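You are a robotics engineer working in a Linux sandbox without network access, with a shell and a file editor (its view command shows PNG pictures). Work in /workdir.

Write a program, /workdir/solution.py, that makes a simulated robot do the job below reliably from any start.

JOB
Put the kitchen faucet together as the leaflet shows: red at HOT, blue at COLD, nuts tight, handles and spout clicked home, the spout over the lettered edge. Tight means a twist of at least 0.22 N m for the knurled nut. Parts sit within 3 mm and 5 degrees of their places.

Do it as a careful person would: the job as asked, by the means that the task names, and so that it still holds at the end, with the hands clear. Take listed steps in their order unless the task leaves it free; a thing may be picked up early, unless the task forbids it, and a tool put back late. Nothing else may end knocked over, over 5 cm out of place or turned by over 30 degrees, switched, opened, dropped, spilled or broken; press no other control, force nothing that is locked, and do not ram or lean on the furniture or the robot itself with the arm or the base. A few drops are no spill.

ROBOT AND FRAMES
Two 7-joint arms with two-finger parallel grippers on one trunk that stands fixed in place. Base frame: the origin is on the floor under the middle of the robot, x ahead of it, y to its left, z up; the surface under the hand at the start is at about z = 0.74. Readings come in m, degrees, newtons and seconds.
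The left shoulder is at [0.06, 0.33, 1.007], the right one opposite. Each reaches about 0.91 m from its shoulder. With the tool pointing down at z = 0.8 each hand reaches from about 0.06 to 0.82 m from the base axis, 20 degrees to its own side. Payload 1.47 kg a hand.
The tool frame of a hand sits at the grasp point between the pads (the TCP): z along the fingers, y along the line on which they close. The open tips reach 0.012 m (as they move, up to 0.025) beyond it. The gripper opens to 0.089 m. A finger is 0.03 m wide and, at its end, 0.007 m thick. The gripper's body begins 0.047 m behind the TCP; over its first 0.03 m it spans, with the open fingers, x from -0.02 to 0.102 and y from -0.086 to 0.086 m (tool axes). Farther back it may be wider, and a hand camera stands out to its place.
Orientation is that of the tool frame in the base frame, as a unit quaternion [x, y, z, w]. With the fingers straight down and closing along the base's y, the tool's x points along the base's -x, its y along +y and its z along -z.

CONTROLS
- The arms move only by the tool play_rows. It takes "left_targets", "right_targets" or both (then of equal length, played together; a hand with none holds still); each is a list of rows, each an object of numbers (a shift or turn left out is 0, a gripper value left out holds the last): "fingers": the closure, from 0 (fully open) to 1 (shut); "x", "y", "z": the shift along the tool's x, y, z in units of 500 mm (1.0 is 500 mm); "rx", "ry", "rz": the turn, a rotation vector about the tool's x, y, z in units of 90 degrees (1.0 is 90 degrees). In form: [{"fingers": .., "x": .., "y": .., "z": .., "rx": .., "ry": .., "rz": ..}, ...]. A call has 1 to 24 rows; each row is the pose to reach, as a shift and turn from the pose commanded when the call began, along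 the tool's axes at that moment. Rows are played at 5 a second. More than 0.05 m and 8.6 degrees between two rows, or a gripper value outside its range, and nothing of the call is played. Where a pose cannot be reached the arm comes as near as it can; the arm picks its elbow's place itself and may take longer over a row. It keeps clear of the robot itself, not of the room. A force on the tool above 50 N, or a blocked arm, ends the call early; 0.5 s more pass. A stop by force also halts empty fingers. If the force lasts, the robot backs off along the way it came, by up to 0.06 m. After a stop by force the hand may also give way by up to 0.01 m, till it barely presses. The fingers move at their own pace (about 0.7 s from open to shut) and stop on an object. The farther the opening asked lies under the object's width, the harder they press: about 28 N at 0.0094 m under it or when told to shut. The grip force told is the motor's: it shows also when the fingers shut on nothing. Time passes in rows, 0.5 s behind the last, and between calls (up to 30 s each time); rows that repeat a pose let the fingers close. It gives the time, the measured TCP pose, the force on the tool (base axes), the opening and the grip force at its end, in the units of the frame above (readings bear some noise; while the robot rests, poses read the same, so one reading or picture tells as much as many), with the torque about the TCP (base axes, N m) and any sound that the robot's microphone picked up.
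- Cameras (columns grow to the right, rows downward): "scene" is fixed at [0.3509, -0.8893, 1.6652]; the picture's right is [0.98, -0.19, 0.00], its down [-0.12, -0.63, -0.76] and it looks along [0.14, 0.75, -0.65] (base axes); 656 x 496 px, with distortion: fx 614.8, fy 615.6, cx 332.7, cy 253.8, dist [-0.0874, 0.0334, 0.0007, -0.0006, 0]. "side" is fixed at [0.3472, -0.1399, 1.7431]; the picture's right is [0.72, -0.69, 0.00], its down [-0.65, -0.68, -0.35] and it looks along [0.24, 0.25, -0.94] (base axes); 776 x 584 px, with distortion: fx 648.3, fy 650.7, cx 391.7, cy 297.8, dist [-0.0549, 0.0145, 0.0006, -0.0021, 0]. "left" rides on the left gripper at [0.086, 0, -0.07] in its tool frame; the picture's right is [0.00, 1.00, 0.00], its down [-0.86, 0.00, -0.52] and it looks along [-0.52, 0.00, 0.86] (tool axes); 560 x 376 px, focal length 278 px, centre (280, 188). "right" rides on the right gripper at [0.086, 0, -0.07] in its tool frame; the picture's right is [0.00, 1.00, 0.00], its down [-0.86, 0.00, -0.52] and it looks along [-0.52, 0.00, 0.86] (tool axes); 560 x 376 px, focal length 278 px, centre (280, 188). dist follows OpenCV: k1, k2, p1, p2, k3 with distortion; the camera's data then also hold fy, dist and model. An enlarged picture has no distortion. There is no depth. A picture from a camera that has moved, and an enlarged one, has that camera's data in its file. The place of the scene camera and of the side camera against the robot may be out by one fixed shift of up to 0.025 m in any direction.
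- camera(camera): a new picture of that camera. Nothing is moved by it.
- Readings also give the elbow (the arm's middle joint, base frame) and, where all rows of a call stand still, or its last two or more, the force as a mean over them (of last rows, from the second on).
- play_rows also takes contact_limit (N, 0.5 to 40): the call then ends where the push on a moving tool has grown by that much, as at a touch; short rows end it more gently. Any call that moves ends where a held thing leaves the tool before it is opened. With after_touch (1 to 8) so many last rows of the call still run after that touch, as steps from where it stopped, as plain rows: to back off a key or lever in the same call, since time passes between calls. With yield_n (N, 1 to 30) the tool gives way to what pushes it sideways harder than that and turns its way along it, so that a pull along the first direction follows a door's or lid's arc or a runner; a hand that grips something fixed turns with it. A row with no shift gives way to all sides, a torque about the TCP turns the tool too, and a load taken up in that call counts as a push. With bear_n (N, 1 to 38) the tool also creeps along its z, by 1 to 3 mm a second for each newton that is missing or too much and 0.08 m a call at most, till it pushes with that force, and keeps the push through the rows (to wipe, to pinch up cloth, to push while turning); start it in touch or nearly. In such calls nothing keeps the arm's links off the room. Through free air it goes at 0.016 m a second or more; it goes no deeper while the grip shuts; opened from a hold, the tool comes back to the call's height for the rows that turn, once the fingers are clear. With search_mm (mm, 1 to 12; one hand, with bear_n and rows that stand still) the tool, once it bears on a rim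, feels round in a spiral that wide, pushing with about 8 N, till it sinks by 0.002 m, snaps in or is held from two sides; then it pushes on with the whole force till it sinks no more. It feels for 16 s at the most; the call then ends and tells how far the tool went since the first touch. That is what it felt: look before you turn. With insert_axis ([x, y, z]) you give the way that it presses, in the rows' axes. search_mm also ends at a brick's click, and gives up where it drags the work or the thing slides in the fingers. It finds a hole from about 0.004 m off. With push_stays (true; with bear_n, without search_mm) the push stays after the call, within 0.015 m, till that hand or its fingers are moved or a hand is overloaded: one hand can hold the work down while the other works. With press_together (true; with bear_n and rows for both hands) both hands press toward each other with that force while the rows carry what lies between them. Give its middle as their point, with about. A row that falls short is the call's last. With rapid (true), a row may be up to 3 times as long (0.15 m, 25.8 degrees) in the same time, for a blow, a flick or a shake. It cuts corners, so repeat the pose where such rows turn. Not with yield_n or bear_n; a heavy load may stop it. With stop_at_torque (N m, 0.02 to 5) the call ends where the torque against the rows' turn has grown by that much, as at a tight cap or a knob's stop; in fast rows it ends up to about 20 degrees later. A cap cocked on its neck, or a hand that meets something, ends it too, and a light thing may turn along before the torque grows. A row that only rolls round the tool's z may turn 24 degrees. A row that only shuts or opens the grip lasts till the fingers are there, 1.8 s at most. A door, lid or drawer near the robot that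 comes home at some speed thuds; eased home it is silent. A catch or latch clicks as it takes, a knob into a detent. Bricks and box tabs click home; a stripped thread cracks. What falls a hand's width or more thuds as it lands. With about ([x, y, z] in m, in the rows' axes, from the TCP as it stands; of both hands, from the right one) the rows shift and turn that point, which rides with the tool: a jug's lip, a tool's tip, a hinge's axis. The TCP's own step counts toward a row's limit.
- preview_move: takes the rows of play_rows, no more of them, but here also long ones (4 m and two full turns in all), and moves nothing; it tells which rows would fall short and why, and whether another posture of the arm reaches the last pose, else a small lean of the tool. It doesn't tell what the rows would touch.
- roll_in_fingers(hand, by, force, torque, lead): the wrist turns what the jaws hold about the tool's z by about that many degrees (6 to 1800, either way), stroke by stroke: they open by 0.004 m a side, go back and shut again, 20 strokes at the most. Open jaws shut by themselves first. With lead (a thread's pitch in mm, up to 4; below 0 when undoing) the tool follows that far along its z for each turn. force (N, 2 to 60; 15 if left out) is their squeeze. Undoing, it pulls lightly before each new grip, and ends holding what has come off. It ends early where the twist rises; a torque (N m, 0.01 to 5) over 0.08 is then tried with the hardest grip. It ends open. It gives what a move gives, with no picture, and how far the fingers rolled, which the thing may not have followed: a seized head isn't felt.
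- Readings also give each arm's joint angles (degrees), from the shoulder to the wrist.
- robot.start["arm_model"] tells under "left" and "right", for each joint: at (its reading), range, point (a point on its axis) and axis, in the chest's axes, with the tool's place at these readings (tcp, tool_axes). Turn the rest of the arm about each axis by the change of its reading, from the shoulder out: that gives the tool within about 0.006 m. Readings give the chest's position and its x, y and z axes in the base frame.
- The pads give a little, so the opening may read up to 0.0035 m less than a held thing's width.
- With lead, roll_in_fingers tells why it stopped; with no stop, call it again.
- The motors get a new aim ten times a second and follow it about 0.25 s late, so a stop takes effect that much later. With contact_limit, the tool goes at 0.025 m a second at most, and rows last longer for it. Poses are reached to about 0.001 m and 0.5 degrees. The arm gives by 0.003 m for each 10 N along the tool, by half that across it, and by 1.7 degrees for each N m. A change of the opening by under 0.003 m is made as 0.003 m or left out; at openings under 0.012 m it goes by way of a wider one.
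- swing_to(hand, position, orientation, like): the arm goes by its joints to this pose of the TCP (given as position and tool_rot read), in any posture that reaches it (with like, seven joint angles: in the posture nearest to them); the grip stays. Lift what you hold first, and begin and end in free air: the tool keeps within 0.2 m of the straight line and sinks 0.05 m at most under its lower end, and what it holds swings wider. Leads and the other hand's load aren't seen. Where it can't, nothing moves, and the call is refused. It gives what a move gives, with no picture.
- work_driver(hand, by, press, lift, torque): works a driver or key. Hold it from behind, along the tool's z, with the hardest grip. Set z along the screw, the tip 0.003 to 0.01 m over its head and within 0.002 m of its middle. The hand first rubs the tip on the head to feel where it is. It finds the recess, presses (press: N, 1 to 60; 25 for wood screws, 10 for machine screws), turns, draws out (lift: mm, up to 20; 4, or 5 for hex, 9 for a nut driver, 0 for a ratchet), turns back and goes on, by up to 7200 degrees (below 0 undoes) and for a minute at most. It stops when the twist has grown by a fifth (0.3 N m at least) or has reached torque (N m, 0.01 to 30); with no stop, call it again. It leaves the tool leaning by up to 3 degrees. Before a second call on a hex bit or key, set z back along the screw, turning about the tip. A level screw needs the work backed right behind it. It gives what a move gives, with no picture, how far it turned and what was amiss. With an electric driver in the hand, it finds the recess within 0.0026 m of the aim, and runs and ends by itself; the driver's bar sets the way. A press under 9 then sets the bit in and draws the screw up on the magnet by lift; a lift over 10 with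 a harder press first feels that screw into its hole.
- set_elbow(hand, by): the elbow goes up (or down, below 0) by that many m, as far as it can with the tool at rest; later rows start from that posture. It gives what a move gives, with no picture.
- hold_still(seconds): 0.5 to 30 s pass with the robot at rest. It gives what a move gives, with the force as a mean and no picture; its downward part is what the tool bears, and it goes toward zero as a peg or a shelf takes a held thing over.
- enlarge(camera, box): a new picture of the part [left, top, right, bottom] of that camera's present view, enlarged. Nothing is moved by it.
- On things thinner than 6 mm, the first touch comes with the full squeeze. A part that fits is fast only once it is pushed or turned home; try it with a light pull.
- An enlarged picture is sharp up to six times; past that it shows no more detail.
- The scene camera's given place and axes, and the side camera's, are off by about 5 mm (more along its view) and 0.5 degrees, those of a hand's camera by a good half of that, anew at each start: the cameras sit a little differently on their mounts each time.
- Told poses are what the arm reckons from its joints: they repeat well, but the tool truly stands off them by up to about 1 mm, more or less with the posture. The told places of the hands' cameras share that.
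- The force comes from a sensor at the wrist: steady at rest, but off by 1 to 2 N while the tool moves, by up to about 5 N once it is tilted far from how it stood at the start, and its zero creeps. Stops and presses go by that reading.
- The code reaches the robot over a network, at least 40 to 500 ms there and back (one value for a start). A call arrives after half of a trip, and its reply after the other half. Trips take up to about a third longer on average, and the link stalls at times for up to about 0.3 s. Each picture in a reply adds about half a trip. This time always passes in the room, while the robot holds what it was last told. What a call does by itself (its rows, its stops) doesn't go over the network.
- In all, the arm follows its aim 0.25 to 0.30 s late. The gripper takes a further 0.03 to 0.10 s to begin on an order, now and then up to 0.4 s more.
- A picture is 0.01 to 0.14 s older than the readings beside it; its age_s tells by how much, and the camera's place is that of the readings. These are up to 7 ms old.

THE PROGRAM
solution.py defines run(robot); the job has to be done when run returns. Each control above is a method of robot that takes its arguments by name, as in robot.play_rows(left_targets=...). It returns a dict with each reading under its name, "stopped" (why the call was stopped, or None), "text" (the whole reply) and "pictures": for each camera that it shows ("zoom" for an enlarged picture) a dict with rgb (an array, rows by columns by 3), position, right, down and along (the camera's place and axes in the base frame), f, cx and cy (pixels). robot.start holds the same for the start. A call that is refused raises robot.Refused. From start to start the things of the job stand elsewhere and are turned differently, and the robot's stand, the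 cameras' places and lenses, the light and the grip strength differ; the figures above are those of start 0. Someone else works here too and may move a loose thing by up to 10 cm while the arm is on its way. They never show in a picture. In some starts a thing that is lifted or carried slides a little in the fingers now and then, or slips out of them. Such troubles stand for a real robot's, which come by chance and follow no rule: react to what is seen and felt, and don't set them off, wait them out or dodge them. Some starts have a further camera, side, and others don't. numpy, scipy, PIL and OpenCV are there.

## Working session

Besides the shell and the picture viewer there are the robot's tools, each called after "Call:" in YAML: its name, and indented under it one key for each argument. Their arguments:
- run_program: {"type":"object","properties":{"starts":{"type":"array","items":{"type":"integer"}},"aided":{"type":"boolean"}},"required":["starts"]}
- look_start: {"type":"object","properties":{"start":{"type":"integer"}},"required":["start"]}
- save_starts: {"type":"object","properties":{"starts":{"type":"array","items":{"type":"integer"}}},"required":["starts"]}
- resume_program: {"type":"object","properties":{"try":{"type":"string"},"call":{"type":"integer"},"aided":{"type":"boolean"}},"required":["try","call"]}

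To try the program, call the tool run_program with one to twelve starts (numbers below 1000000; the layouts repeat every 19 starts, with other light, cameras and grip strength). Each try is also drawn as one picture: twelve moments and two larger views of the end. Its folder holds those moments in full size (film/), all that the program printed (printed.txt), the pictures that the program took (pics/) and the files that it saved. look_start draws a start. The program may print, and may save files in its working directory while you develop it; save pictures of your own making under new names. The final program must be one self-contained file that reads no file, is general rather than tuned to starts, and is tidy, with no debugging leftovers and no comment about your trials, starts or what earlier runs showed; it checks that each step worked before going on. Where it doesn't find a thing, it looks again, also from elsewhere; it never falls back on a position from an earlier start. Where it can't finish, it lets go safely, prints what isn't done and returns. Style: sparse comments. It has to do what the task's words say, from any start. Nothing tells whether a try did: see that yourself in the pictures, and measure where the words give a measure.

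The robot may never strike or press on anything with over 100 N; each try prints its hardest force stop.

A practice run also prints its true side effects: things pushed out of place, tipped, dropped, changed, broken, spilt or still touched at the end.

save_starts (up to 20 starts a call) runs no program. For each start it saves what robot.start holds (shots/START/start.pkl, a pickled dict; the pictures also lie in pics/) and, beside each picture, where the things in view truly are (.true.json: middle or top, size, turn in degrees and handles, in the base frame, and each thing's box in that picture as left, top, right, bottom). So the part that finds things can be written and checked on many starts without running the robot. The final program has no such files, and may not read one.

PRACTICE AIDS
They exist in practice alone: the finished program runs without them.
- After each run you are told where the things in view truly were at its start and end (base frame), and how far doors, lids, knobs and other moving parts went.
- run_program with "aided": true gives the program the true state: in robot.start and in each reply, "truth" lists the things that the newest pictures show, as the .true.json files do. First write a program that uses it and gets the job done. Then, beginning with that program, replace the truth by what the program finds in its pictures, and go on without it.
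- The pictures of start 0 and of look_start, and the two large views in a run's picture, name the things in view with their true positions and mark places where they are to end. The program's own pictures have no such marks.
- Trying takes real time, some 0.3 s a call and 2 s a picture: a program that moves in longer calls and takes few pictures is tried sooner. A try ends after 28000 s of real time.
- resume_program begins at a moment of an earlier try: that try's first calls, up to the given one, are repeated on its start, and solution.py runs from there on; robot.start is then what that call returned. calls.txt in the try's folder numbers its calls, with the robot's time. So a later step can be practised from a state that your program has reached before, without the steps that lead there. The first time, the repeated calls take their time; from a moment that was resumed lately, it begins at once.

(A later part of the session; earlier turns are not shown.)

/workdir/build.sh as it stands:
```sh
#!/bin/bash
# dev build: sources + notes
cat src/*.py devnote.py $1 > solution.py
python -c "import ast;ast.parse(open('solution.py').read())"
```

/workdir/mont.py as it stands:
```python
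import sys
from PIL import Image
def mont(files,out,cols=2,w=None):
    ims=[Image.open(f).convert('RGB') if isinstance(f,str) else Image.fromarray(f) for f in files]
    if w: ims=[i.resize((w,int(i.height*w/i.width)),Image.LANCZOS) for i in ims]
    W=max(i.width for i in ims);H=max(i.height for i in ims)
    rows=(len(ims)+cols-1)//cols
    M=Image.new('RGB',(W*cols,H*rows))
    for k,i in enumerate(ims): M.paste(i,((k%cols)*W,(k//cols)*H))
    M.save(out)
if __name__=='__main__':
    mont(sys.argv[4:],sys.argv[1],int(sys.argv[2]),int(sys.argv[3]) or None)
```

```bash
cd /workdir && cat src/h_job.py; cat x_drop.py; cat t41.py
```

```text
# ---------------------------------------------------------------- the job

PUSH, TWIST, STROKE = 43.0, 0.4, 150


class Job(Bench):
    """Takes the parts to their seats one by one, and looks and feels whether each step worked."""

    def __init__(self, robot):
        super().__init__(robot)
        self.spout = self.parts[-1]
        self.grasp = self.origin = None

    # ---- what is where

    def seat(self, part):
        return self.body @ part.seat

    def faucet(self):
        """The body with what has been put on it, as a landmark."""
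        pieces = [Placed(part.shape, inverse(self.body) @ part.pose) for part in self.parts if part.done]
        return Shape([Placed(BODY, np.eye(4)), *pieces]), self.body

    def height(self, part):
        return part.pose[2, 3] - self.seat(part)[2, 3]

    def on_axis(self, part):
        """Whether the part stands on or in its post, however it is turned."""
        return (np.linalg.norm((part.pose - self.seat(part))[:2, 3]) < 0.003
                and angle_between(part.pose[:3, 2], EZ) < 4.5 and abs(self.height(part)) < part.tight + 0.004)

    def misturn(self, part, pose):
        """By how much the part in this pose has yet to be turned about its post."""
        return turn_of(part.nearest_turn(self.seat(part), pose) @ inverse(pose))[2]

    def stowed(self, part):
        return part is self.spout and part.pose[2, 2] > 0.99 and gap(part.pose, self.holder)[0] < 0.006

    def in_holder(self, yaw, sag=2.3):
        """The spout in its holder, where its weight tips it as far as the hole allows."""
        plug = frame(0.013 * EZ)
        return frame(self.holder[:3, 3], turn(EZ * yaw)) @ plug @ spun(-EY * sag) @ inverse(plug)

    def lose(self, part, why):
        part.lost = True
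        raise Trouble(f"the {part.name} {why}")

    # ---- looking

    def plugged(self, part):
        return part is self.spout and (self.stowed(part) or self.on_axis(part))

    def glance(self, arm, part):
        """Corrects the part's pose from one close picture; True if it was much as thought."""
        views, others = [self.look_at(arm, part.middle, part.size + 0.01)], self.solids(part)
        if self.plugged(part):
            near = fit(SPOUT, part.pose, views, (0.15, 0.15, 0, 0.2, 0.2, 1), FINE, others, part.pose)
            far = fit_plugged(part.pose, views, others)
        else:
            near = fit(part.shape, part.pose, views, (1, 1, 0, 0, 0, 1), FINE, others)
            far = fit(part.shape, part.pose, views, LYING, (4, 3, *FINE), others)
        pose, support = far if far[1] > near[1] + 0.04 else near
        if part.turns is ROUND:
            pose = part.nearest_turn(pose, part.pose)
        note("confirm", part, pose, support, views)
        if support < SURE + (-0.03 if part is self.spout else 0.05):
            self.lose(part, "is not where it was")
        (distance, angle), part.pose = gap(pose, part.pose), pose
        return distance < 0.007 and angle < 6

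    def confirm(self, arm, part):
        if not self.glance(arm, part):
            self.lose(part, "has shifted")

    def watch(self, arm, part, landmark, stay=False):
        """Pictures of a part by the hand at work and, from the side, by the other one."""
        observer, radius, tall = self.other(arm), part.size + 0.02, part is self.spout
        points = carry(part.pose, [(0, 0, 0.01), (-2 * BEND * MM, 0, 0.11), on_bend(90) * MM]
                       if tall else [part.shape.middle / 2])
        views = []
        if tall and not arm.load:
            self.take_vantage(arm, points, radius, [observer.eye], part, 55)
        for each in (arm, observer) if stay else (arm,):
            view = self.look_at(each, points.mean(0), radius)
            if each is arm or view.shows(carry(part.pose, part.shape.skin)).mean() > 0.3:
                views.append(view)
        for each in (observer,) if arm.load else (observer, arm):
            while len(views) < 2 + tall and self.take_vantage(
                    each, points, radius, [view.eye for view in views], part, 55):
                views.append(self.look_at(each, points.mean(0), radius))
        return [self.register(view, landmark) for view in views] if landmark else views

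    def measure_hold(self, arm, landmark, stay):
        """Finds how the load truly sits in the hand, as seen from the landmark."""
        part = arm.load
        views = self.watch(arm, part, landmark, stay)
        pose, support = fit_held(part, arm.pose, views, self.solids(part))
        note("hold", part, pose, support, views)
        if support < SURE:
            raise Trouble(f"the {part.name} cannot be made out in the hand")
        part.pose = part.nearest_turn(pose, part.pose) if part.turns is ROUND else pose
        arm.held = inverse(arm.pose) @ part.pose

    def review(self, arm, part, landmark, stay=False):
        """Finds how a part stands after the hand has left it."""
        views, others = self.watch(arm, part, landmark, stay), self.solids(part)
        if self.plugged(part):
            start = self.in_holder(heading(part.pose[:, 0])) if self.stowed(part) else part.pose
            pose, support = fit_plugged(start, views, others)
        elif part is self.spout:
            pose, support = fit_spout(part.pose, views, others)
        else:
            starts = [shifted(part.pose, rise * EZ) for rise in np.arange(0, part.tight + MM, 0.006)]
            pose, support = fit_placed(part, starts, views, others, 0.07 * (part.pose[2, 2] > 0.99))
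        note("review", part, pose, support, views)
        if support < SURE:
            self.lose(part, "is not where it was put")
        part.pose = on_table(part, pose)

    # ---- taking and leaving

    def withdraw(self, arm, by=0.04):
        arm.move(backed(arm.pose, by), touch=15)

    def let_go(self, arm, by=0.04):
        arm.load = None
        arm.grip(self.grasp.opening)
        self.withdraw(arm, by)

    def take_hold(self, part, grasp):
        arm, self.grasp = grasp.arm, grasp
        note("take", part.name, arm.name, grasp.opening, grasp.way_out, angle_between((part.pose @ grasp.pinch)[:3, 2], -EZ), angle_between((grasp.goal @ grasp.pinch)[:3, 2], -EZ), grasp.goal[:3, 3])
        self.park(self.other(arm))
        self.travel(arm, backed(part.pose @ grasp.pinch, APPROACH), grasp.opening)
        self.confirm(arm, part)
        hand = part.pose @ grasp.pinch
        part.failed.append(grasp.pinch)
        if arm.move(backed(hand, APPROACH - 0.005), touch=8) or arm.reach(hand, touch=6):
            if gap(arm.pose, hand)[0] > 0.004:
                self.withdraw(arm, APPROACH)
                self.lose(part, "could not be reached")
            arm.move(backed(arm.pose, MM))
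        arm.grip(0)
        note("gripped", arm.width, grasp.width, arm.read("grip_force"), arm.read("force"))
        if not -0.006 < arm.width - grasp.width < 0.004:
            self.let_go(arm, APPROACH)
            self.lose(part, "was missed")
        part.failed.pop()
        arm.load, arm.held, arm.gripped, self.origin = part, inverse(arm.pose) @ part.pose, arm.width, part.pose

    def lift(self, arm):
        part, shift, snaps = arm.load, self.grasp.way_out, arm.snaps
        if self.stowed(part) or self.on_axis(part):
            if self.stowed(part):
                arm.move(self.in_holder(heading(part.pose[:, 0]), 0) @ inverse(arm.held), touch=12)
            caught = arm.push(-0.03, PUSH if part.fast else 25, arm.read("mean force")) < 0.02
            part.fast = part.fast and arm.snaps == snaps
            caught = caught or part.fast
        else:
            caught = shift.any() and arm.move(shifted(arm.pose, shift), touch=15)
        if caught or arm.move(shifted(arm.pose, (self.origin[2, 3] + 0.04 - part.pose[2, 3]) * EZ), touch=20):
            part.failed.append(self.grasp.pinch)
            arm.move(self.origin @ inverse(arm.held), touch=8)
            self.let_go(arm, APPROACH)
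            self.lose(part, "is caught on something")
        part.fast = False

    def put_back(self, arm):
        """Lays the load down where it came from or, failing that, below where it is."""
        part, shift = arm.load, self.grasp.way_out
        part.failed.append(self.grasp.pinch)
        if not arm.move(shifted(arm.pose, 0.02 * EZ), touch=15):
            hand = self.origin @ inverse(arm.held)
            try:
                self.park(self.other(arm))
                self.travel(arm, shifted(hand, shift + 0.045 * EZ))
                if not arm.move(shifted(hand, shift), touch=4):
                    arm.move(hand, touch=6)
            except Trouble:
                if arm.load:
                    arm.move(shifted(arm.pose, (TABLE - arm.pose[2, 3]) * EZ), touch=4)
        self.let_go(arm, APPROACH)
        part.lost = True

    def recover(self):
        """Gets both hands empty and clear of everything."""
        for arm in self.arms:
            try:
                arm.settle()
                if arm.load:
                    self.put_back(arm)
            except Trouble as trouble:
                print(trouble)
                return self.recover()
            if arm.read("grip_force") > 5 and arm.width > 0.003:
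                arm.grip(min(arm.width + 0.015, OPEN))
            for _ in range(6):
                balls = hand_balls(arm.pose, arm.width)
                if room(balls, self.obstacles()) < 0.01:
                    way = unit(EZ - arm.pose[:3, 2]) if room(balls, self.solids()) < 0.01 else EZ
                    arm.move(arm.within_reach(shifted(arm.pose, 0.04 * way)), touch=12)
        return None

    # ---- putting on

    def lower(self, arm, hand, zero):
        """Lowers the load as far as it goes freely, feeling for the hole if it lands on a rim."""
        def left():
            return arm.pose[2, 3] - hand[2, 3] - arm.load.tight

        arm.move(shifted(hand, (arm.load.tight - 0.002) * EZ), touch=4)
        note("lowered", left() / MM, arm.read("mean force") - zero)
        if left() > 0.004:
            down = arm.aim[:3, :3].T @ -EZ
            arm.play([arm.aim] * 3, bear_n=8, search_mm=4, insert_axis=down.tolist())
            note("searched", left() / MM, (arm.pose - hand)[:3, 3] / MM, arm.read("mean force") - zero)
            if left() > 0.004:
                arm.push(left(), 12, zero)
        return left() < 0.004

    def insert(self, arm, goal, landmark):
        """Brings the load from above its goal into it; returns the force's zero."""
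        part = arm.load
        for attempt in range(4):
            self.measure_hold(arm, landmark, attempt > 0)
            hand = part.nearest_turn(goal, part.pose) @ inverse(arm.held)
            if attempt == 0 and gap(arm.pose, hand)[1] > 2:
                arm.reach(shifted(hand, part.lift * EZ), touch=6)
                continue
            arm.reach(shifted(hand, (part.lift - 0.004) * EZ), touch=6)
            zero = arm.read("mean force")
            if self.lower(arm, hand, zero):
                return zero
            arm.move(shifted(hand, part.lift * EZ), touch=20)
        raise Trouble(f"the {part.name} does not go in")

    def drive_home(self, arm, zero):
        """Pushes the load on. Where it slides in the fingers, they come to bear on its flange."""
        part, above = arm.load, self.height(arm.load)
        arm.push(above + 0.012, PUSH, zero, None if part.tight < 0.01 else arm.pose[2, 3] - above + 0.003)

    def transfer(self, part, grasp, landmark):
        """Takes a part to the grasp's goal: on the faucet, in the holder or, with no landmark, on the table."""
        arm = grasp.arm
        self.take_hold(part, grasp)
        self.lift(arm)
        snaps = arm.snaps
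        self.travel(arm, shifted(grasp.goal, part.lift * EZ) @ inverse(arm.held))
        if landmark:
            zero = self.insert(arm, grasp.goal, landmark)
            if landmark[0] is not HOLDER and part.tight and part.shape is not NUT:
                part.fittings += 1
                self.drive_home(arm, zero)
        else:
            self.measure_hold(arm, None, False)
            hand = grasp.goal @ inverse(arm.held)
            arm.move(shifted(hand, 0.02 * EZ), touch=6)
            arm.move(shifted(hand, -0.004 * EZ), touch=3)
        self.let_go(arm)
        part.pose, part.fast = part.nearest_turn(grasp.goal, part.pose), arm.snaps > snaps
        self.review(arm, part, landmark, stay=True)

    def drag(self, plate, arm, hook, shift):
        self.park(self.other(arm))
        self.travel(arm, shifted(plate.pose @ hook, 0.04 * EZ), 0)
        self.confirm(arm, plate)
        hand, play = plate.pose @ hook, 0.011 * unit(shift)
        note('drag', shift / MM, turn_of(hook))
        stopped = (arm.move(shifted(hand, 0.03 * EZ), touch=6) or arm.reach(hand, touch=4)
                   or arm.move(shifted(hand, shift + play), touch=12))
        arm.move(shifted(arm.pose, -0.3 * play), touch=12)
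        arm.move(shifted(arm.pose, 0.04 * EZ), touch=15)
        if stopped:
            self.lose(plate, "could not be drawn out")
        plate.pose = shifted(plate.pose, shift)
        self.glance(arm, plate)

    def advance(self, part, goals, landmark, least=0.008):
        """Takes a part to one of the goals or a stage nearer; False if there is no way."""
        grasp = plan_grasp(self, part, part.pose, goals, MARGINS[:2], grips=LOW_GRIPS if self.plugged(part) else None)
        if not grasp and part.shape is PLATE and part.pose[2, 2] > 0.999 and part.pose[2, 3] < TABLE + 0.005:
            plan = plan_drag(self, part, goals)
            if plan:
                self.drag(part, *plan)
                return True
        grasp = grasp or plan_grasp(self, part, part.pose, goals)
        if not grasp:
            grasp, landmark = plan_by_stages(self, part, goals, least), None
        if grasp:
            self.transfer(part, grasp, landmark)
        return bool(grasp)

    # ---- making fast

    def hover(self, part, height, width, stroke=0):
        """Brings a hand straight over the part's seat, with room for a stroke about it.

        Returns the arm and the pose that has its fingertips at the height over the seat.
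        """
        place = self.seat(part)[:3, 3] + (height + tip_reach(width)) * EZ
        obstacles = self.obstacles(*(other for other in self.parts if other is part or other.done))
        options = []
        for arm, yaw in product(self.arms, range(0, 360, 15)):
            hands = [frame(place, hand_axes(yaw - by)) for by in np.linspace(0, stroke, stroke // 20 + 1)]
            postures = [arm.solve(hand, 0.002) for hand in [*hands, shifted(hands[0], 0.03 * EZ)]]
            if all(joints is not None for joints in postures) and np.ptp(postures, axis=0)[6] < stroke + 20:
                clear = room(np.vstack([hand_balls(hand, width) for hand in hands]), obstacles)
                cost = np.linalg.norm(place - arm.shoulder) + abs(np.mean(postures, axis=0)[6]) / 2000
                options.append((cost - 20 * min(clear, 0.015), clear, arm, hands[0]))
        _, clear, arm, hand = min(options, key=lambda option: option[0], default=(0, 0, None, None))
        if clear < 0.002:
            raise Trouble(f"no hand can work on the {part.name}")
        self.park(self.other(arm))
        self.travel(arm, shifted(hand, 0.03 * EZ), width)
        view = self.look_at(arm, part.middle, part.size + 0.02)
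        eye = view.eye
        return arm, shifted(hand, (eye - self.register(view, self.faucet()).eye) * (1, 1, 0))

    def tighten(self, nut):
        arm, hand = self.hover(nut, 0.003 + max(self.height(nut), 0), 0.062, STROKE + 10)
        if arm.move(shifted(hand, 0.025 * EZ), touch=6) or arm.reach(hand, touch=6):
            self.withdraw(arm)
            self.lose(nut, "could not be reached")
        for _ in range(14):
            reply = arm.call("roll_in_fingers", hand=arm.name, by=STROKE, force=25, torque=TWIST, lead=2)
            arm.settle()
            note("rolled", reply["fingers rolled"], reply["strokes"], reply["stopped"], (arm.pose - hand)[:3, 3] / MM, turn_of(arm.pose @ inverse(hand)), arm.width, reply["clock"])
            if reply["stopped"]:
                nut.fast = "torque asked for" in reply["stopped"]
                break
            hand = frame([*hand[:2, 3], max(arm.pose[2, 3], hand[2, 3] - MM)], hand[:3, :3])
            arm.follow(straight(arm.aim, hand, 0.02)[::-4][::-1])
        arm.grip(0.062)
        self.withdraw(arm)
        nut.pose = self.seat(nut)
        self.review(arm, nut, self.faucet())

    def press_home(self, part):
        """Presses on the top of a part with the shut fingers."""
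        above = self.height(part)
        arm, hand = self.hover(part, part.shape.high[2] + above, 0)
        arm.reach(shifted(hand, 0.005 * EZ), touch=6)
        snaps = arm.snaps
        arm.push(above + 0.009, PUSH, arm.read("mean force"))
        self.withdraw(arm)
        part.pose, part.fast = part.nearest_turn(self.seat(part), part.pose), arm.snaps > snaps
        self.review(arm, part, self.faucet())

    def press_spout(self, spout):
        grasp = plan_grasp(self, spout, spout.pose, [self.seat(spout)], grips=LOW_GRIPS)
        if not grasp:
            raise Trouble("no hand can work on the spout")
        arm, snaps = grasp.arm, grasp.arm.snaps
        self.take_hold(spout, grasp)
        self.drive_home(arm, arm.read("mean force"))
        self.let_go(arm)
        spout.pose, spout.fast = self.seat(spout), arm.snaps > snaps
        self.review(arm, spout, self.faucet())

    # ---- the order of work

    def step(self, part):
        """One step toward having the part home; True once it is."""
        askew = abs(self.misturn(part, part.pose)) > (3 if part is self.spout and part.fittings < 3 else 4.5)
        if askew or not self.on_axis(part):
            lying = part is self.spout and not self.plugged(part)
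            if not (lying and self.advance(part, holder_goals(self), (HOLDER, self.holder))
                    or self.advance(part, turned(self.seat(part), part.turns), self.faucet())):
                self.lose(part, "cannot be gripped as it lies")
        elif self.height(part) < 0.002 and (part.fast or not 0 < part.tight < 0.01):
            part.done = True
            if part.turns is ROUND:
                part.pose = part.nearest_turn(self.seat(part), part.pose)
        elif part.shape is NUT:
            self.tighten(part)
        elif part is self.spout:
            self.press_spout(part)
        else:
            self.press_home(part)
        return part.done

    def stow(self, spout):
        """One step toward standing the spout in its holder; True once that is done or has to wait."""
        return self.stowed(spout) or not self.advance(spout, holder_goals(self), (HOLDER, self.holder), 0.02)

    def persist(self, step, tries, part=None):
        """Repeats a step until it has worked, clearing up after each mishap."""
        for _ in range(tries):
            try:
                for each in self.parts if part else ():
                    if each.lost and (each is part or each.pose is not None):
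                        self.find(each)
                if step(part) if part else step():
                    return True
            except MISHAPS as trouble:
                print(trouble)
                note("TROUBLE", trouble)
                self.recover()
        return False

    def work(self):
        if not self.persist(self.survey, 4):
            raise Hopeless("the table could not be surveyed")
        self.persist(self.stow, 8, self.spout)
        for part in self.parts:
            self.persist(lambda part: True, 3, part)
        for part in self.parts:
            if not self.persist(self.step, 16, part):
                raise Hopeless(f"the {part.name} would not go on")
            note("DONE", part.name, self.readings["clock"])

    def leave(self):
        """Gets the hands empty and well away."""
        self.recover()
        for arm in self.arms:
            self.persist(lambda: self.park(arm) or True, 3)


def run(robot):
    job = Job(robot)
    try:
        job.work()
    except Hopeless as hopeless:
        print(hopeless)
    job.leave()
    undone = [part.name for part in job.parts if not part.done]
    print("not done: " + ", ".join(undone) if undone else "the faucet is together")
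# dev hook: lets some parts fall on their way
import zlib as _z
_X=dict(rng=None,todo=None)
_fol=Arm.follow
def _f(self,poses,width=None,**o):
    J=_D['job']
    if _X['rng'] is None:
        _X['rng']=np.random.default_rng(_z.crc32(J.robot.start['pictures']['scene']['rgb'].tobytes()))
        _X['todo']=list(_X['rng'].choice([p.name for p in J.parts[1:]],4,replace=False));_p('DROPS',_X['todo'])
    if self.load and self.load.name in _X['todo'] and not o and len(poses)>5:
        _X['todo'].remove(self.load.name)
        k=int(_X['rng'].integers(1,min(len(poses),12)))
        _fol(self,poses[:k],width)
        w=self.width
        self.robot.play_rows(**self.targets([self.aim],w+0.02))
        self.robot.hold_still(seconds=0.5)
        r=self.robot.play_rows(**self.targets([self.aim],0))
        _p('DROPPED',self.load.name,'from',self.load.middle/MM)
        self.readings.update(r)
        self.check_hold('left the tool')
    return _fol(self,poses,width,**o)
Arm.follow=_f
from dev import *
import collections
def staged(s,k):
    b=bench_of(s);P=b.parts
    b.parts[-1].pose=holder_goals(b)[0]
    for p in P[:k]: p.pose=b.body@p.seat;p.done=True
    return b
def fallen_pose(b,p,rng):
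    S=b.solids(p);seat=(b.body@p.seat)[:3,3]
    while True:
        at=p.pose[:3,3]+(seat-p.pose[:3,3])*rng.uniform(0,0.8)+rng.normal(size=3)*0.035;at[2]=TABLE
        if at[0]<0.39: continue
        li=rng.integers(len(p.leans)) if p.colour is None or p.turns is not ROUND else 1
        g=ground(S,at[None])
        if not len(g): continue
        q=resting(p.shape,turn(EZ*rng.uniform(0,360))@p.leans[li],g[0])
        if distance_to(S,carry(q,p.shape.skin)).min()<-1.2*MM or room(skin_balls(p.shape,q),[(b.cloth,np.eye(4))],False)<0: continue
        if abs(q[2,2])<0.5 and p.turns is ROUND and g[0,2]==TABLE and rng.random()<0.5:
            d=unit(np.cross(q[:3,2],EZ))*rng.choice([-1,1])
            for _ in range(80):
                n=shifted(q,d*MM)
                if distance_to(S,carry(n,p.shape.skin)).min()<0 or n[0,3]<0.39 or room(skin_balls(p.shape,n),[(b.cloth,np.eye(4))],False)<0: break
                q=n
        return q,li
def cases(s,n=7):
    rng=np.random.default_rng(s)
    for k in range(1,8):
        b=staged(s,k);p=b.parts[k];p.pose,li=fallen_pose(b,p,rng)
        yield b,p,li
if __name__=='__main__':
  for s in map(int,sys.argv[1:]):
    for b,p,li in cases(s):
        t0=time.time();goals=turned(b.body@p.seat,p.turns)
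        g=plan_grasp(b,p,p.pose,goals);how='direct'
        if not g: g=plan_by_stages(b,p,goals,0.008);how='staged' if g else 'NONE'
        print(s,p.name,'lean',li,how,((p.middle-b.body[:3,3])/MM).round(),'clear %.0f'%(distance_to(b.solids(p),carry(p.pose,p.shape.skin),0.05).min()/MM),'%.0fs'%(time.time()-t0),flush=True)
```

```bash
cd /workdir && ls runs | tail -30; grep -l "slipped" runs/*/printed.txt | while read f; do echo "$f: $(grep -c slipped $f) $(grep slipped $f | sort | uniq -c | tr '\n' ';')"; done; grep -h "DROPPED" runs/032*/printed.txt runs/032*/notes.txt | head -40; cat par.sh; cat dev.py | head -60
```

```text
029_start0
029_start40
029_start41
029_start46
029_start48
029_start50
029_start51
029_start52
030_start0
030_start40
030_start41
030_start48
030_start50
030_start51
031_start53
031_start54
031_start56
031_start58
031_start61
031_start62
031_start63
031_start64
032_start61
032_start63
032_start65
032_start66
032_start67
032_start68
032_start71
032_start74
runs/025_start28/printed.txt: 1       1 the deck plate slipped out of the fingers;
runs/026_start39/printed.txt: 1       1 the spout slipped out of the fingers;
runs/026_start46/printed.txt: 1       1 the deck plate slipped out of the fingers;
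runs/030_start51/printed.txt: 1       1 the deck plate slipped out of the fingers;
runs/031_start58/printed.txt: 1       1 the spout slipped out of the fingers;
runs/031_start63/printed.txt: 1       1 the collar slipped out of the fingers;
runs/031_start64/printed.txt: 1       1 the collar slipped out of the fingers;
runs/032_start61/printed.txt: 1       1 the hot cartridge slipped out of the fingers;
runs/032_start63/printed.txt: 1       1 the cold cartridge slipped out of the fingers;
runs/032_start65/printed.txt: 4       1 the cold handle slipped out of the fingers;      1 the collar slipped out of the fingers;      1 the hot nut slipped out of the fingers;      1 the spout slipped out of the fingers;
runs/032_start66/printed.txt: 5       1 the cold handle slipped out of the fingers;      1 the collar slipped out of the fingers;      1 the hot handle slipped out of the fingers;      2 the hot nut slipped out of the fingers;
runs/032_start67/printed.txt: 4       1 the cold cartridge slipped out of the fingers;      1 the cold handle slipped out of the fingers;      1 the hot nut slipped out of the fingers;      1 the spout slipped out of the fingers;
runs/032_start68/printed.txt: 3       1 the cold nut slipped out of the fingers;      1 the hot cartridge slipped out of the fingers;      1 the hot handle slipped out of the fingers;
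runs/032_start71/printed.txt: 3       1 the hot cartridge slipped out of the fingers;      2 the spout slipped out of the fingers;
runs/032_start74/printed.txt: 3       2 the cold nut slipped out of the fingers;      1 the hot nut slipped out of the fingers;
DROPPED hot cartridge from [744.6   68.73 828.89]
DROPPED cold cartridge from [804.49 172.39 881.86]
DROPPED spout from [ 647.27 -297.7   813.39]
DROPPED hot nut from [479.8   46.09 928.55]
DROPPED cold handle from [ 577.09 -244.08  894.8 ]
DROPPED collar from [491.89 -21.54 899.55]
DROPPED hot nut from [457.2  -53.37 799.15]
DROPPED hot handle from [ 541.82 -140.37  908.3 ]
DROPPED cold handle from [ 523.61 -306.17  844.9 ]
DROPPED collar from [ 474.63 -113.22  861.75]
DROPPED cold cartridge from [754.73  27.52 868.58]
DROPPED hot nut from [475.97 229.13 851.67]
DROPPED cold handle from [ 575.19 -133.24  863.9 ]
DROPPED hot cartridge from [539.95 194.32 874.6 ]
DROPPED cold nut from [439.57 239.81 888.75]
DROPPED hot handle from [416.88 -99.41 802.9 ]
DROPPED spout from [ 761.13 -348.56  868.51]
DROPPED hot cartridge from [732.94 103.53 868.7 ]
DROPPED hot nut from [608.89 276.81 922.05]
DROPPED cold nut from [433.28 287.65 842.15]
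#!/bin/bash
(python $1 0 1 2 3 4 5 6 7 8 9 > o1.txt 2>&1 &  python $1 10 11 12 13 14 15 16 17 18 > o2.txt 2>&1; wait); cat o1.txt o2.txt
import os
os.environ["OMP_NUM_THREADS"]=os.environ["OPENBLAS_NUM_THREADS"]="1"
import glob,pickle,time,json,sys
for f in sorted(glob.glob('/workdir/src/*.py')): exec(compile(open(f).read(),f,'exec'))
from mont import mont
np.set_printoptions(precision=4,suppress=True,linewidth=160)
def overlay(view,solids,around=None,size=0.05,out=460,others=()):
    if around is None: im=view.rgb.copy(); k=1;o=np.zeros(2)
    else:
        uv,d=view.project(np.array(around)); h=size*view.f/d; k=out/2/h; o=uv-h
        im=cv2.warpAffine(view.rgb,np.array([[k,0,-k*o[0]],[0,k,-k*o[1]]]),(out,out),flags=cv2.INTER_CUBIC)
    for sh,pose in solids:
        e=place_edges(pose,sh.edges);P=view.contour(e);s=in_sight(view,P,list(solids)+list(others))
        for u in (view.project(P[s])[0]-o)*k: cv2.circle(im,tuple(np.round(u*16).astype(int)),16,(0,255,0),-1,cv2.LINE_AA,4)
    return im
def fingers0(pose,w):
    return [carry(pose,Block((-18,s*(w/2/MM-2),-45),(18,s*(w/2/MM+22),tip_reach(w)/MM+2)).corners) for s in(1,-1)]
def old_views():
    L=pickle.load(open('/workdir/runs/004_start0/log.pkl','rb'));cal=pickle.load(open('/workdir/cal0.pkl','rb'))
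    V={}
    for i,l in enumerate(L):
        if l['cam'] in cal:
            x=cal[l['cam']];v=View(l['pic'],l['cam'],frame(x[:3]*MM,turn(x[3:])));v.tag=l['tag'];v.cam=l['cam'];v.hide(hand_balls(frame(*l['pose']),OPEN));V[i]=v
    return V
def load(s):
    f=glob.glob(f'/workdir/runs/00[567]_start{s}/log.pkl')[0]
    D=pickle.load(open(f,'rb'));V=[]
    for l in D['log']:
        v=View(l['pic'],l['cam']);v.cam=l['cam'];v.tcp=l['pose'];v.hide(hand_balls(l['pose'],l['width']));V.append(v)
    return V,D['start']
import copy
def fit_dims(make,dims,groups,spreads=(1.5,1,0.7,0.5,0.4),fixed=(),free=LOOSE,perview=False,rounds=1):
    """groups: list of (pose, views). returns dims, poses"""
    dims={k:v+1e-3*np.sin(i+1) for i,(k,v) in enumerate(dims.items())}
    keys=[k for k in dims if k not in fixed]
    poses=[g[0] for g in groups]
    for sp in list(spreads)+[spreads[-1]]*rounds:
        sh=make(**dims); E0=sh.edges
        dE=[]
        for k in keys:
            e=make(**{**dims,k:dims[k]+1e-5}).edges; dE.append((e-E0)/1e-5)
        dE=np.array(dE); W=[]
        for i,(p0,vs) in enumerate(groups):
            poses[i],s=fit(sh,poses[i],vs,free,(sp,))
            for v in vs:
                pv=fit(sh,poses[i],[v],(9,9,9,0,0,0),(max(sp,0.8),sp))[0] if perview else poses[i]
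                if gap(pv,poses[i])[0]>0.003: pv=poses[i]
                w=copy.copy(v); w.pose=inverse(pv)@v.pose; w.eye=w.pose[:3,3]; W.append(w)
        def build(x,_):
            T=frame(x[len(keys):]*MM)
            return place_edges(T,E0+np.tensordot(x[:len(keys)],dE,1))
        x,s=fit_edges(build,[3]*(len(keys)+3),W,lambda x,_:[(sh,np.eye(4))],(sp,))
        for k,d in zip(keys,x): dims[k]+=d
        poses=[p@frame(x[len(keys):]*MM) for p in poses]
    print({k:round(float(v),2) for k,v in dims.items()},round(s,3))
    return make(**dims),poses
cv2.setNumThreads(1)
def loadc(s):
    C={**pickle.load(open('/workdir/cal2_0.pkl','rb')),**pickle.load(open('/workdir/cal2_10.pkl','rb'))}
    V,st=load(s)
```

```bash
cd /workdir && ./build.sh && cat t14.py && (timeout 570 ./par.sh t14.py 2>&1 | tail -40)
```

```text
from dev import *
for s in map(int,sys.argv[1:]):
    V,st=load2(s);t0=time.time()
    M,pts=calibrate(V)
    for v in V: v.set_mount(M[v.hand])
    lo,hi=np.array([0.35,-0.45,TABLE]),np.array([0.95,0.45,TABLE+0.1])
    B,su=fit(BODY,find_body(V,lo,hi),V,LYING,(5,4,3,2,1.2))
    M=refit_mounts(M,B,V)
    for v in V: v.set_mount(M[v.hand])
    B,su=fit(BODY,B,V,LYING);t1=time.time()
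    fx=[(BODY,B),(HOLDER,B@frame([0.05,-0.225,0])),(RACK,B@frame([0,0.225,0]))]
    fx+=find_leaflet(pts,fx)
    lo,hi=np.array([0.35,B[1,3]-0.42,TABLE]),np.array([B[0,3]+0.25,B[1,3]+0.42,TABLE])
    cloth=find_cloth(V,lo-0.1,hi+0.1)
    P=make_parts();find_parts(P,V,lo,hi,fx)
    txt=f'{s} {len(V)} {su:.2f} {len(fx)} {len(cloth.balls)} y{cloth.balls[:,1].max()-B[1,3]:.3f} |'
    for p in P:
        if p.lost: txt+=' MISS '+p.name;continue
        key={'hot handle':'red cap','cold handle':'blue cap','hot nut':'nut','cold nut':'nut','spout':'faucet spout'}.get(p.name,p.name)
        e=min([np.linalg.norm(p.middle-t['centre']) for t in st['truth'] if key in t['name']]+[9])/MM
        txt+=' %.1f'%e
    print(txt.replace('0.','.'),'t %.0f %.0f'%(t1-t0,time.time()-t1),flush=True)
    if 0: pickle.dump(dict(B=B,M=M,leaf=(fx[3][0].low,fx[3][0].high,fx[3][1]),cloth=cloth.balls,poses=[p.pose for p in P]),open(f'v/world{s}.pkl','wb'))
0 8 .32 4 100 y-.355 | 1.2 .6 .8 .9 1.1 1.1 1.3 1.0 1.0 t 8 28
1 8 .33 4 151 y-.340 | .8 .4 1.1 .5 .9 .7 .9 .7 1.0 t 6 29
2 8 .35 4 91 y-.355 | 1.7 1.4 1.6 2.2 1.7 1.4 1.6 1.6 1.6 t 7 28
3 12 .32 4 204 y-.340 | .9 1.0 .9 1.1 1.1 .1 .8 .3 1.5 t 9 30
4 8 .36 4 120 y-.340 | .4 1.0 .6 .5 .6 1.0 .9 .9 1.3 t 7 30
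5 8 .34 4 160 y-.340 | .7 1.1 .7 1.0 .8 .5 .9 .7 1.1 t 8 29
6 8 .33 4 80 y-.370 | .5 .4 .2 1.1 1.0 .6 1.2 1.2 1.9 t 8 29
7 12 .31 4 211 y-.340 | .1 .2 .3 .3 .3 .4 .4 1.0 1.4 t 9 31
8 8 .34 4 95 y-.370 | .6 .3 .6 .3 .8 .6 .5 .3 5.3 t 8 28
9 12 .32 4 207 y-.340 | .3 .7 1.5 .9 .4 .6 .1 .6 1.3 t 9 31
10 8 .35 4 152 y-.340 | 1.3 1.6 .9 1.7 1.0 1.9 1.5 1.4 1.6 t 8 29
11 8 .32 4 73 y-.370 | .6 1.1 .7 .4 1.2 .4 .6 .5 1.5 t 7 28
12 12 .31 4 204 y-.340 | .6 .2 1.3 .7 1.1 .6 .5 .6 .4 t 9 31
13 12 .32 4 222 y-.340 | 1.9 2.1 1.4 1.8 1.7 1.2 1.1 1.6 1.9 t 9 30
14 12 .33 4 203 y-.340 | 1.0 1.6 .9 1.2 .3 .5 .4 .5 .9 t 9 31
15 8 .34 4 147 y-.340 | .7 1.3 .5 .4 .9 .6 .6 .5 1.2 t 8 29
16 8 .34 4 160 y-.340 | .3 2.1 1.1 1.4 2.0 .6 1.2 1.6 13.5 t 7 66
17 8 .36 4 176 y-.340 | 1.0 .3 1.1 .7 .2 1.5 1.0 .7 1.4 t 7 28
18 8 .34 4 171 y-.340 | .6 1.0 1.7 1.1 1.6 .4 .2 1.0 1.5 t 7 29
```

View /workdir/start0/pics/000_scene.png

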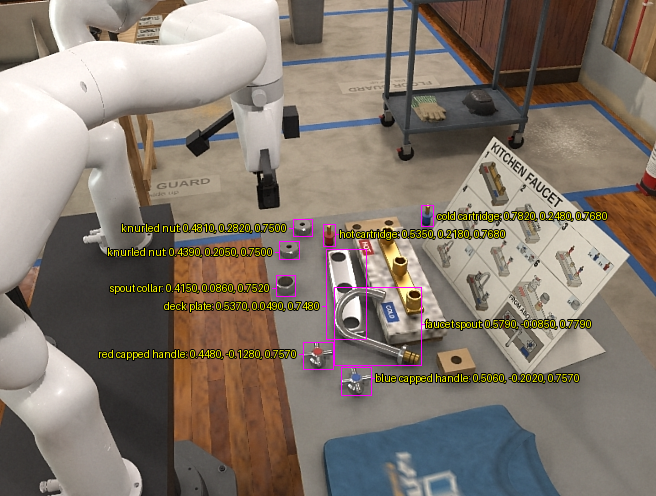

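```bash
cd /workdir && sed -n 60,140p dev.py; cat devnote.py; cat final.py
```

```text
    V,st=load(s)
    for v in V: v.set_mount(C[s,v.cam])
    st['pts']=C[s,'pts']
    return V,st,C[s]
def load2(s):
    fs=glob.glob(f'/workdir/runs/023_start{s}/log.pkl')
    if not fs: return load(s)
    D=pickle.load(open(fs[0],'rb'));V=[]
    for l in D['log']:
        v=View(l['pic'],l['cam']);v.cam=l['cam'];v.tcp=l['pose'];v.hide(hand_balls(l['pose'],0));V.append(v)
    return V,D['start']
def world(s):
    V,st=load2(s);W=pickle.load(open(f'/workdir/v/world{s}.pkl','rb'));B=W['B']
    for v in V: v.set_mount(W['M'][v.hand])
    l=W['leaf']
    fx=[(BODY,B),(HOLDER,B@frame([0.05,-0.225,0])),(RACK,B@frame([0,0.225,0])),(Shape([Block(l[0]/MM,l[1]/MM)]),l[2])]
    return V,st,W,fx
class FakeRobot: pass
def bench_of(s):
    st=pickle.load(open(f'/workdir/shots/{s}/start.pkl','rb'));W=pickle.load(open(f'/workdir/v/world{s}.pkl','rb'));B=W['B'];l=W['leaf']
    r=FakeRobot();r.start=st;b=Bench(r);b.body=B;b.holder=B@frame([0.05,-0.225,0]);b.rack=B@frame([0,0.225,0])
    b.fixed=[(BODY,B),(HOLDER,b.holder),(RACK,b.rack),(Shape([Block(l[0]/MM,l[1]/MM)]),l[2])];b.cloth=Balls(W['cloth'])
    for p,q in zip(b.parts,W['poses']): p.pose=q;p.lost=False
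    b.map_table()
    return b
def note(*a): pass
def noted(run,n):
    D=pickle.load(open(glob.glob(f'/workdir/runs/{run}/n{n:03d}.pkl')[0],'rb'));V=[]
    for w in D['views']:
        v=View.__new__(View);w.pop('clear',None);v.__dict__.update(w);v.free=v.free if v.free.dtype==np.uint16 else (v.free.astype(np.float32)*1000).astype(np.uint16);V.append(v)
    D['views']=V;P=make_parts();D['part']=[p for p in P if p.name==D['name']][0]
    D['others']=[(BODY,D['body']),(HOLDER,D['holder'])]+[(p.shape,q) for p,q in zip(P,D['poses']) if q is not None and p.name!=D['name']]
    return D
def shown(D,pose=None):
    out=[]
    for v in D['views']:
        im=overlay(v,[(D['part'].shape,D['pose'] if pose is None else pose)],others=D['others'])
        im[v.clear==0]=im[v.clear==0]*0.7+np.array([60,0,0]);out.append(im)
    return out
# dev only: prints notes, compares fits with the truth, keeps the views
import pickle as _pk, time as _tm
np.set_printoptions(precision=2,suppress=True,linewidth=200)
_D=dict(job=None,n=0,truth={})
_F=open('notes.txt','w')
def _p(*a,**k): print(*a,file=_F,flush=True)
_init=Job.__init__
def _i(self,robot):
    _D['job']=self;_init(self,robot)
Job.__init__=_i
_call=Arm.call
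def _c(self,control,**k):
    load,self.load=self.load,None
    r=_call(self,control,**k)
    self.load=load
    if r.get('truth'): _D['truth']=r['truth']
    st=r.get('stopped')
    if r.get('heard') or (st and control!='roll_in_fingers'): _p('    [%s %s t=%.0f p=%s] %s | %s'%(self.name,control,r['clock'],self.pose[:3,3]/MM,(st or '').split('; the comm')[0].replace('the force on the tool changed by as much as was asked','touch')[:110],r.get('heard') or ''))
    if load: self.check_hold(st or '')
    return r
Arm.call=_c
def note(*a):
    if len(a)==5 and isinstance(a[1],Part):
        tag,p,pose,su,views=a
        if pose is None: pose=np.eye(4)
        prior=pose if p.pose is None else p.pose
        key={'hot handle':'red cap','cold handle':'blue cap','hot nut':'nut','cold nut':'nut','spout':'faucet spout'}.get(p.name,p.name)
        c=carry(pose,p.shape.middle);t=[t for t in _D['truth'] if key in t['name']]
        tr=''
        if t:
            t=min(t,key=lambda t:np.linalg.norm(c-t['centre']));tr='| true-fit %s yaw %s tilt %s'%((t['centre']-c)/MM,t.get('yaw'),t.get('tilt'))
        _p('  %s#%d %s s=%.2f d=%s r=%s yaw %.1f tilt %.1f %s'%(tag,_D['n'],p.name,su,(c-carry(prior,p.shape.middle))/MM,turn_of(pose@inverse(prior)),heading(pose[:,0]),angle_between(pose[:3,2],EZ),tr))
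        if views:
            J=_D['job'];V=[]
            for v in views:
                w=dict(v.__dict__);w['levels']={};V.append(w)
            _pk.dump(dict(tag=tag,name=p.name,prior=p.pose,pose=pose,views=V,poses=[q.pose for q in J.parts],lost=[q.lost for q in J.parts],fixed=[(x.low,x.high,y) for x,y in J.fixed],done=[q.done for q in J.parts],body=J.body,holder=J.holder,hands=[(x.pose,x.width) for x in J.arms],truth=_D['truth']),open('n%03d.pkl'%_D['n'],'wb'))
            _D['n']+=1
    else:
        _p('  ',*[('%.3f'%x if isinstance(x,float) else x) for x in a])
_note=note
def note(*a):
    if a and isinstance(a[0],str) and a[0]=='TROUBLE' and not isinstance(a[1],Trouble):
        import traceback;_p(traceback.format_exc())
    _note(*a)
import glob,re,ast
text=''.join(open(f).read() for f in sorted(glob.glob('src/*.py')))
lines=[l for l in text.split('\n') if not re.match(r'\s*note\(',l)]
text='\n'.join(lines).rstrip('\n')+'\n'
text=text.replace('''                except Trouble as trouble:
                    tries += 1''','''                except Trouble:
                    tries += 1''')
text=text.replace('''        text = self.call("preview_move", **self.targets(poses))["text"]
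        return "every row is in reach" in text''','''        return "every row is in reach" in self.call("preview_move", **self.targets(poses))["text"]''')
assert 'note(' not in text
ast.parse(text)
open('solution.py','w').write(text)
print(len(text.split('\n')),'lines; longest',max(map(len,text.split('\n'))))
```

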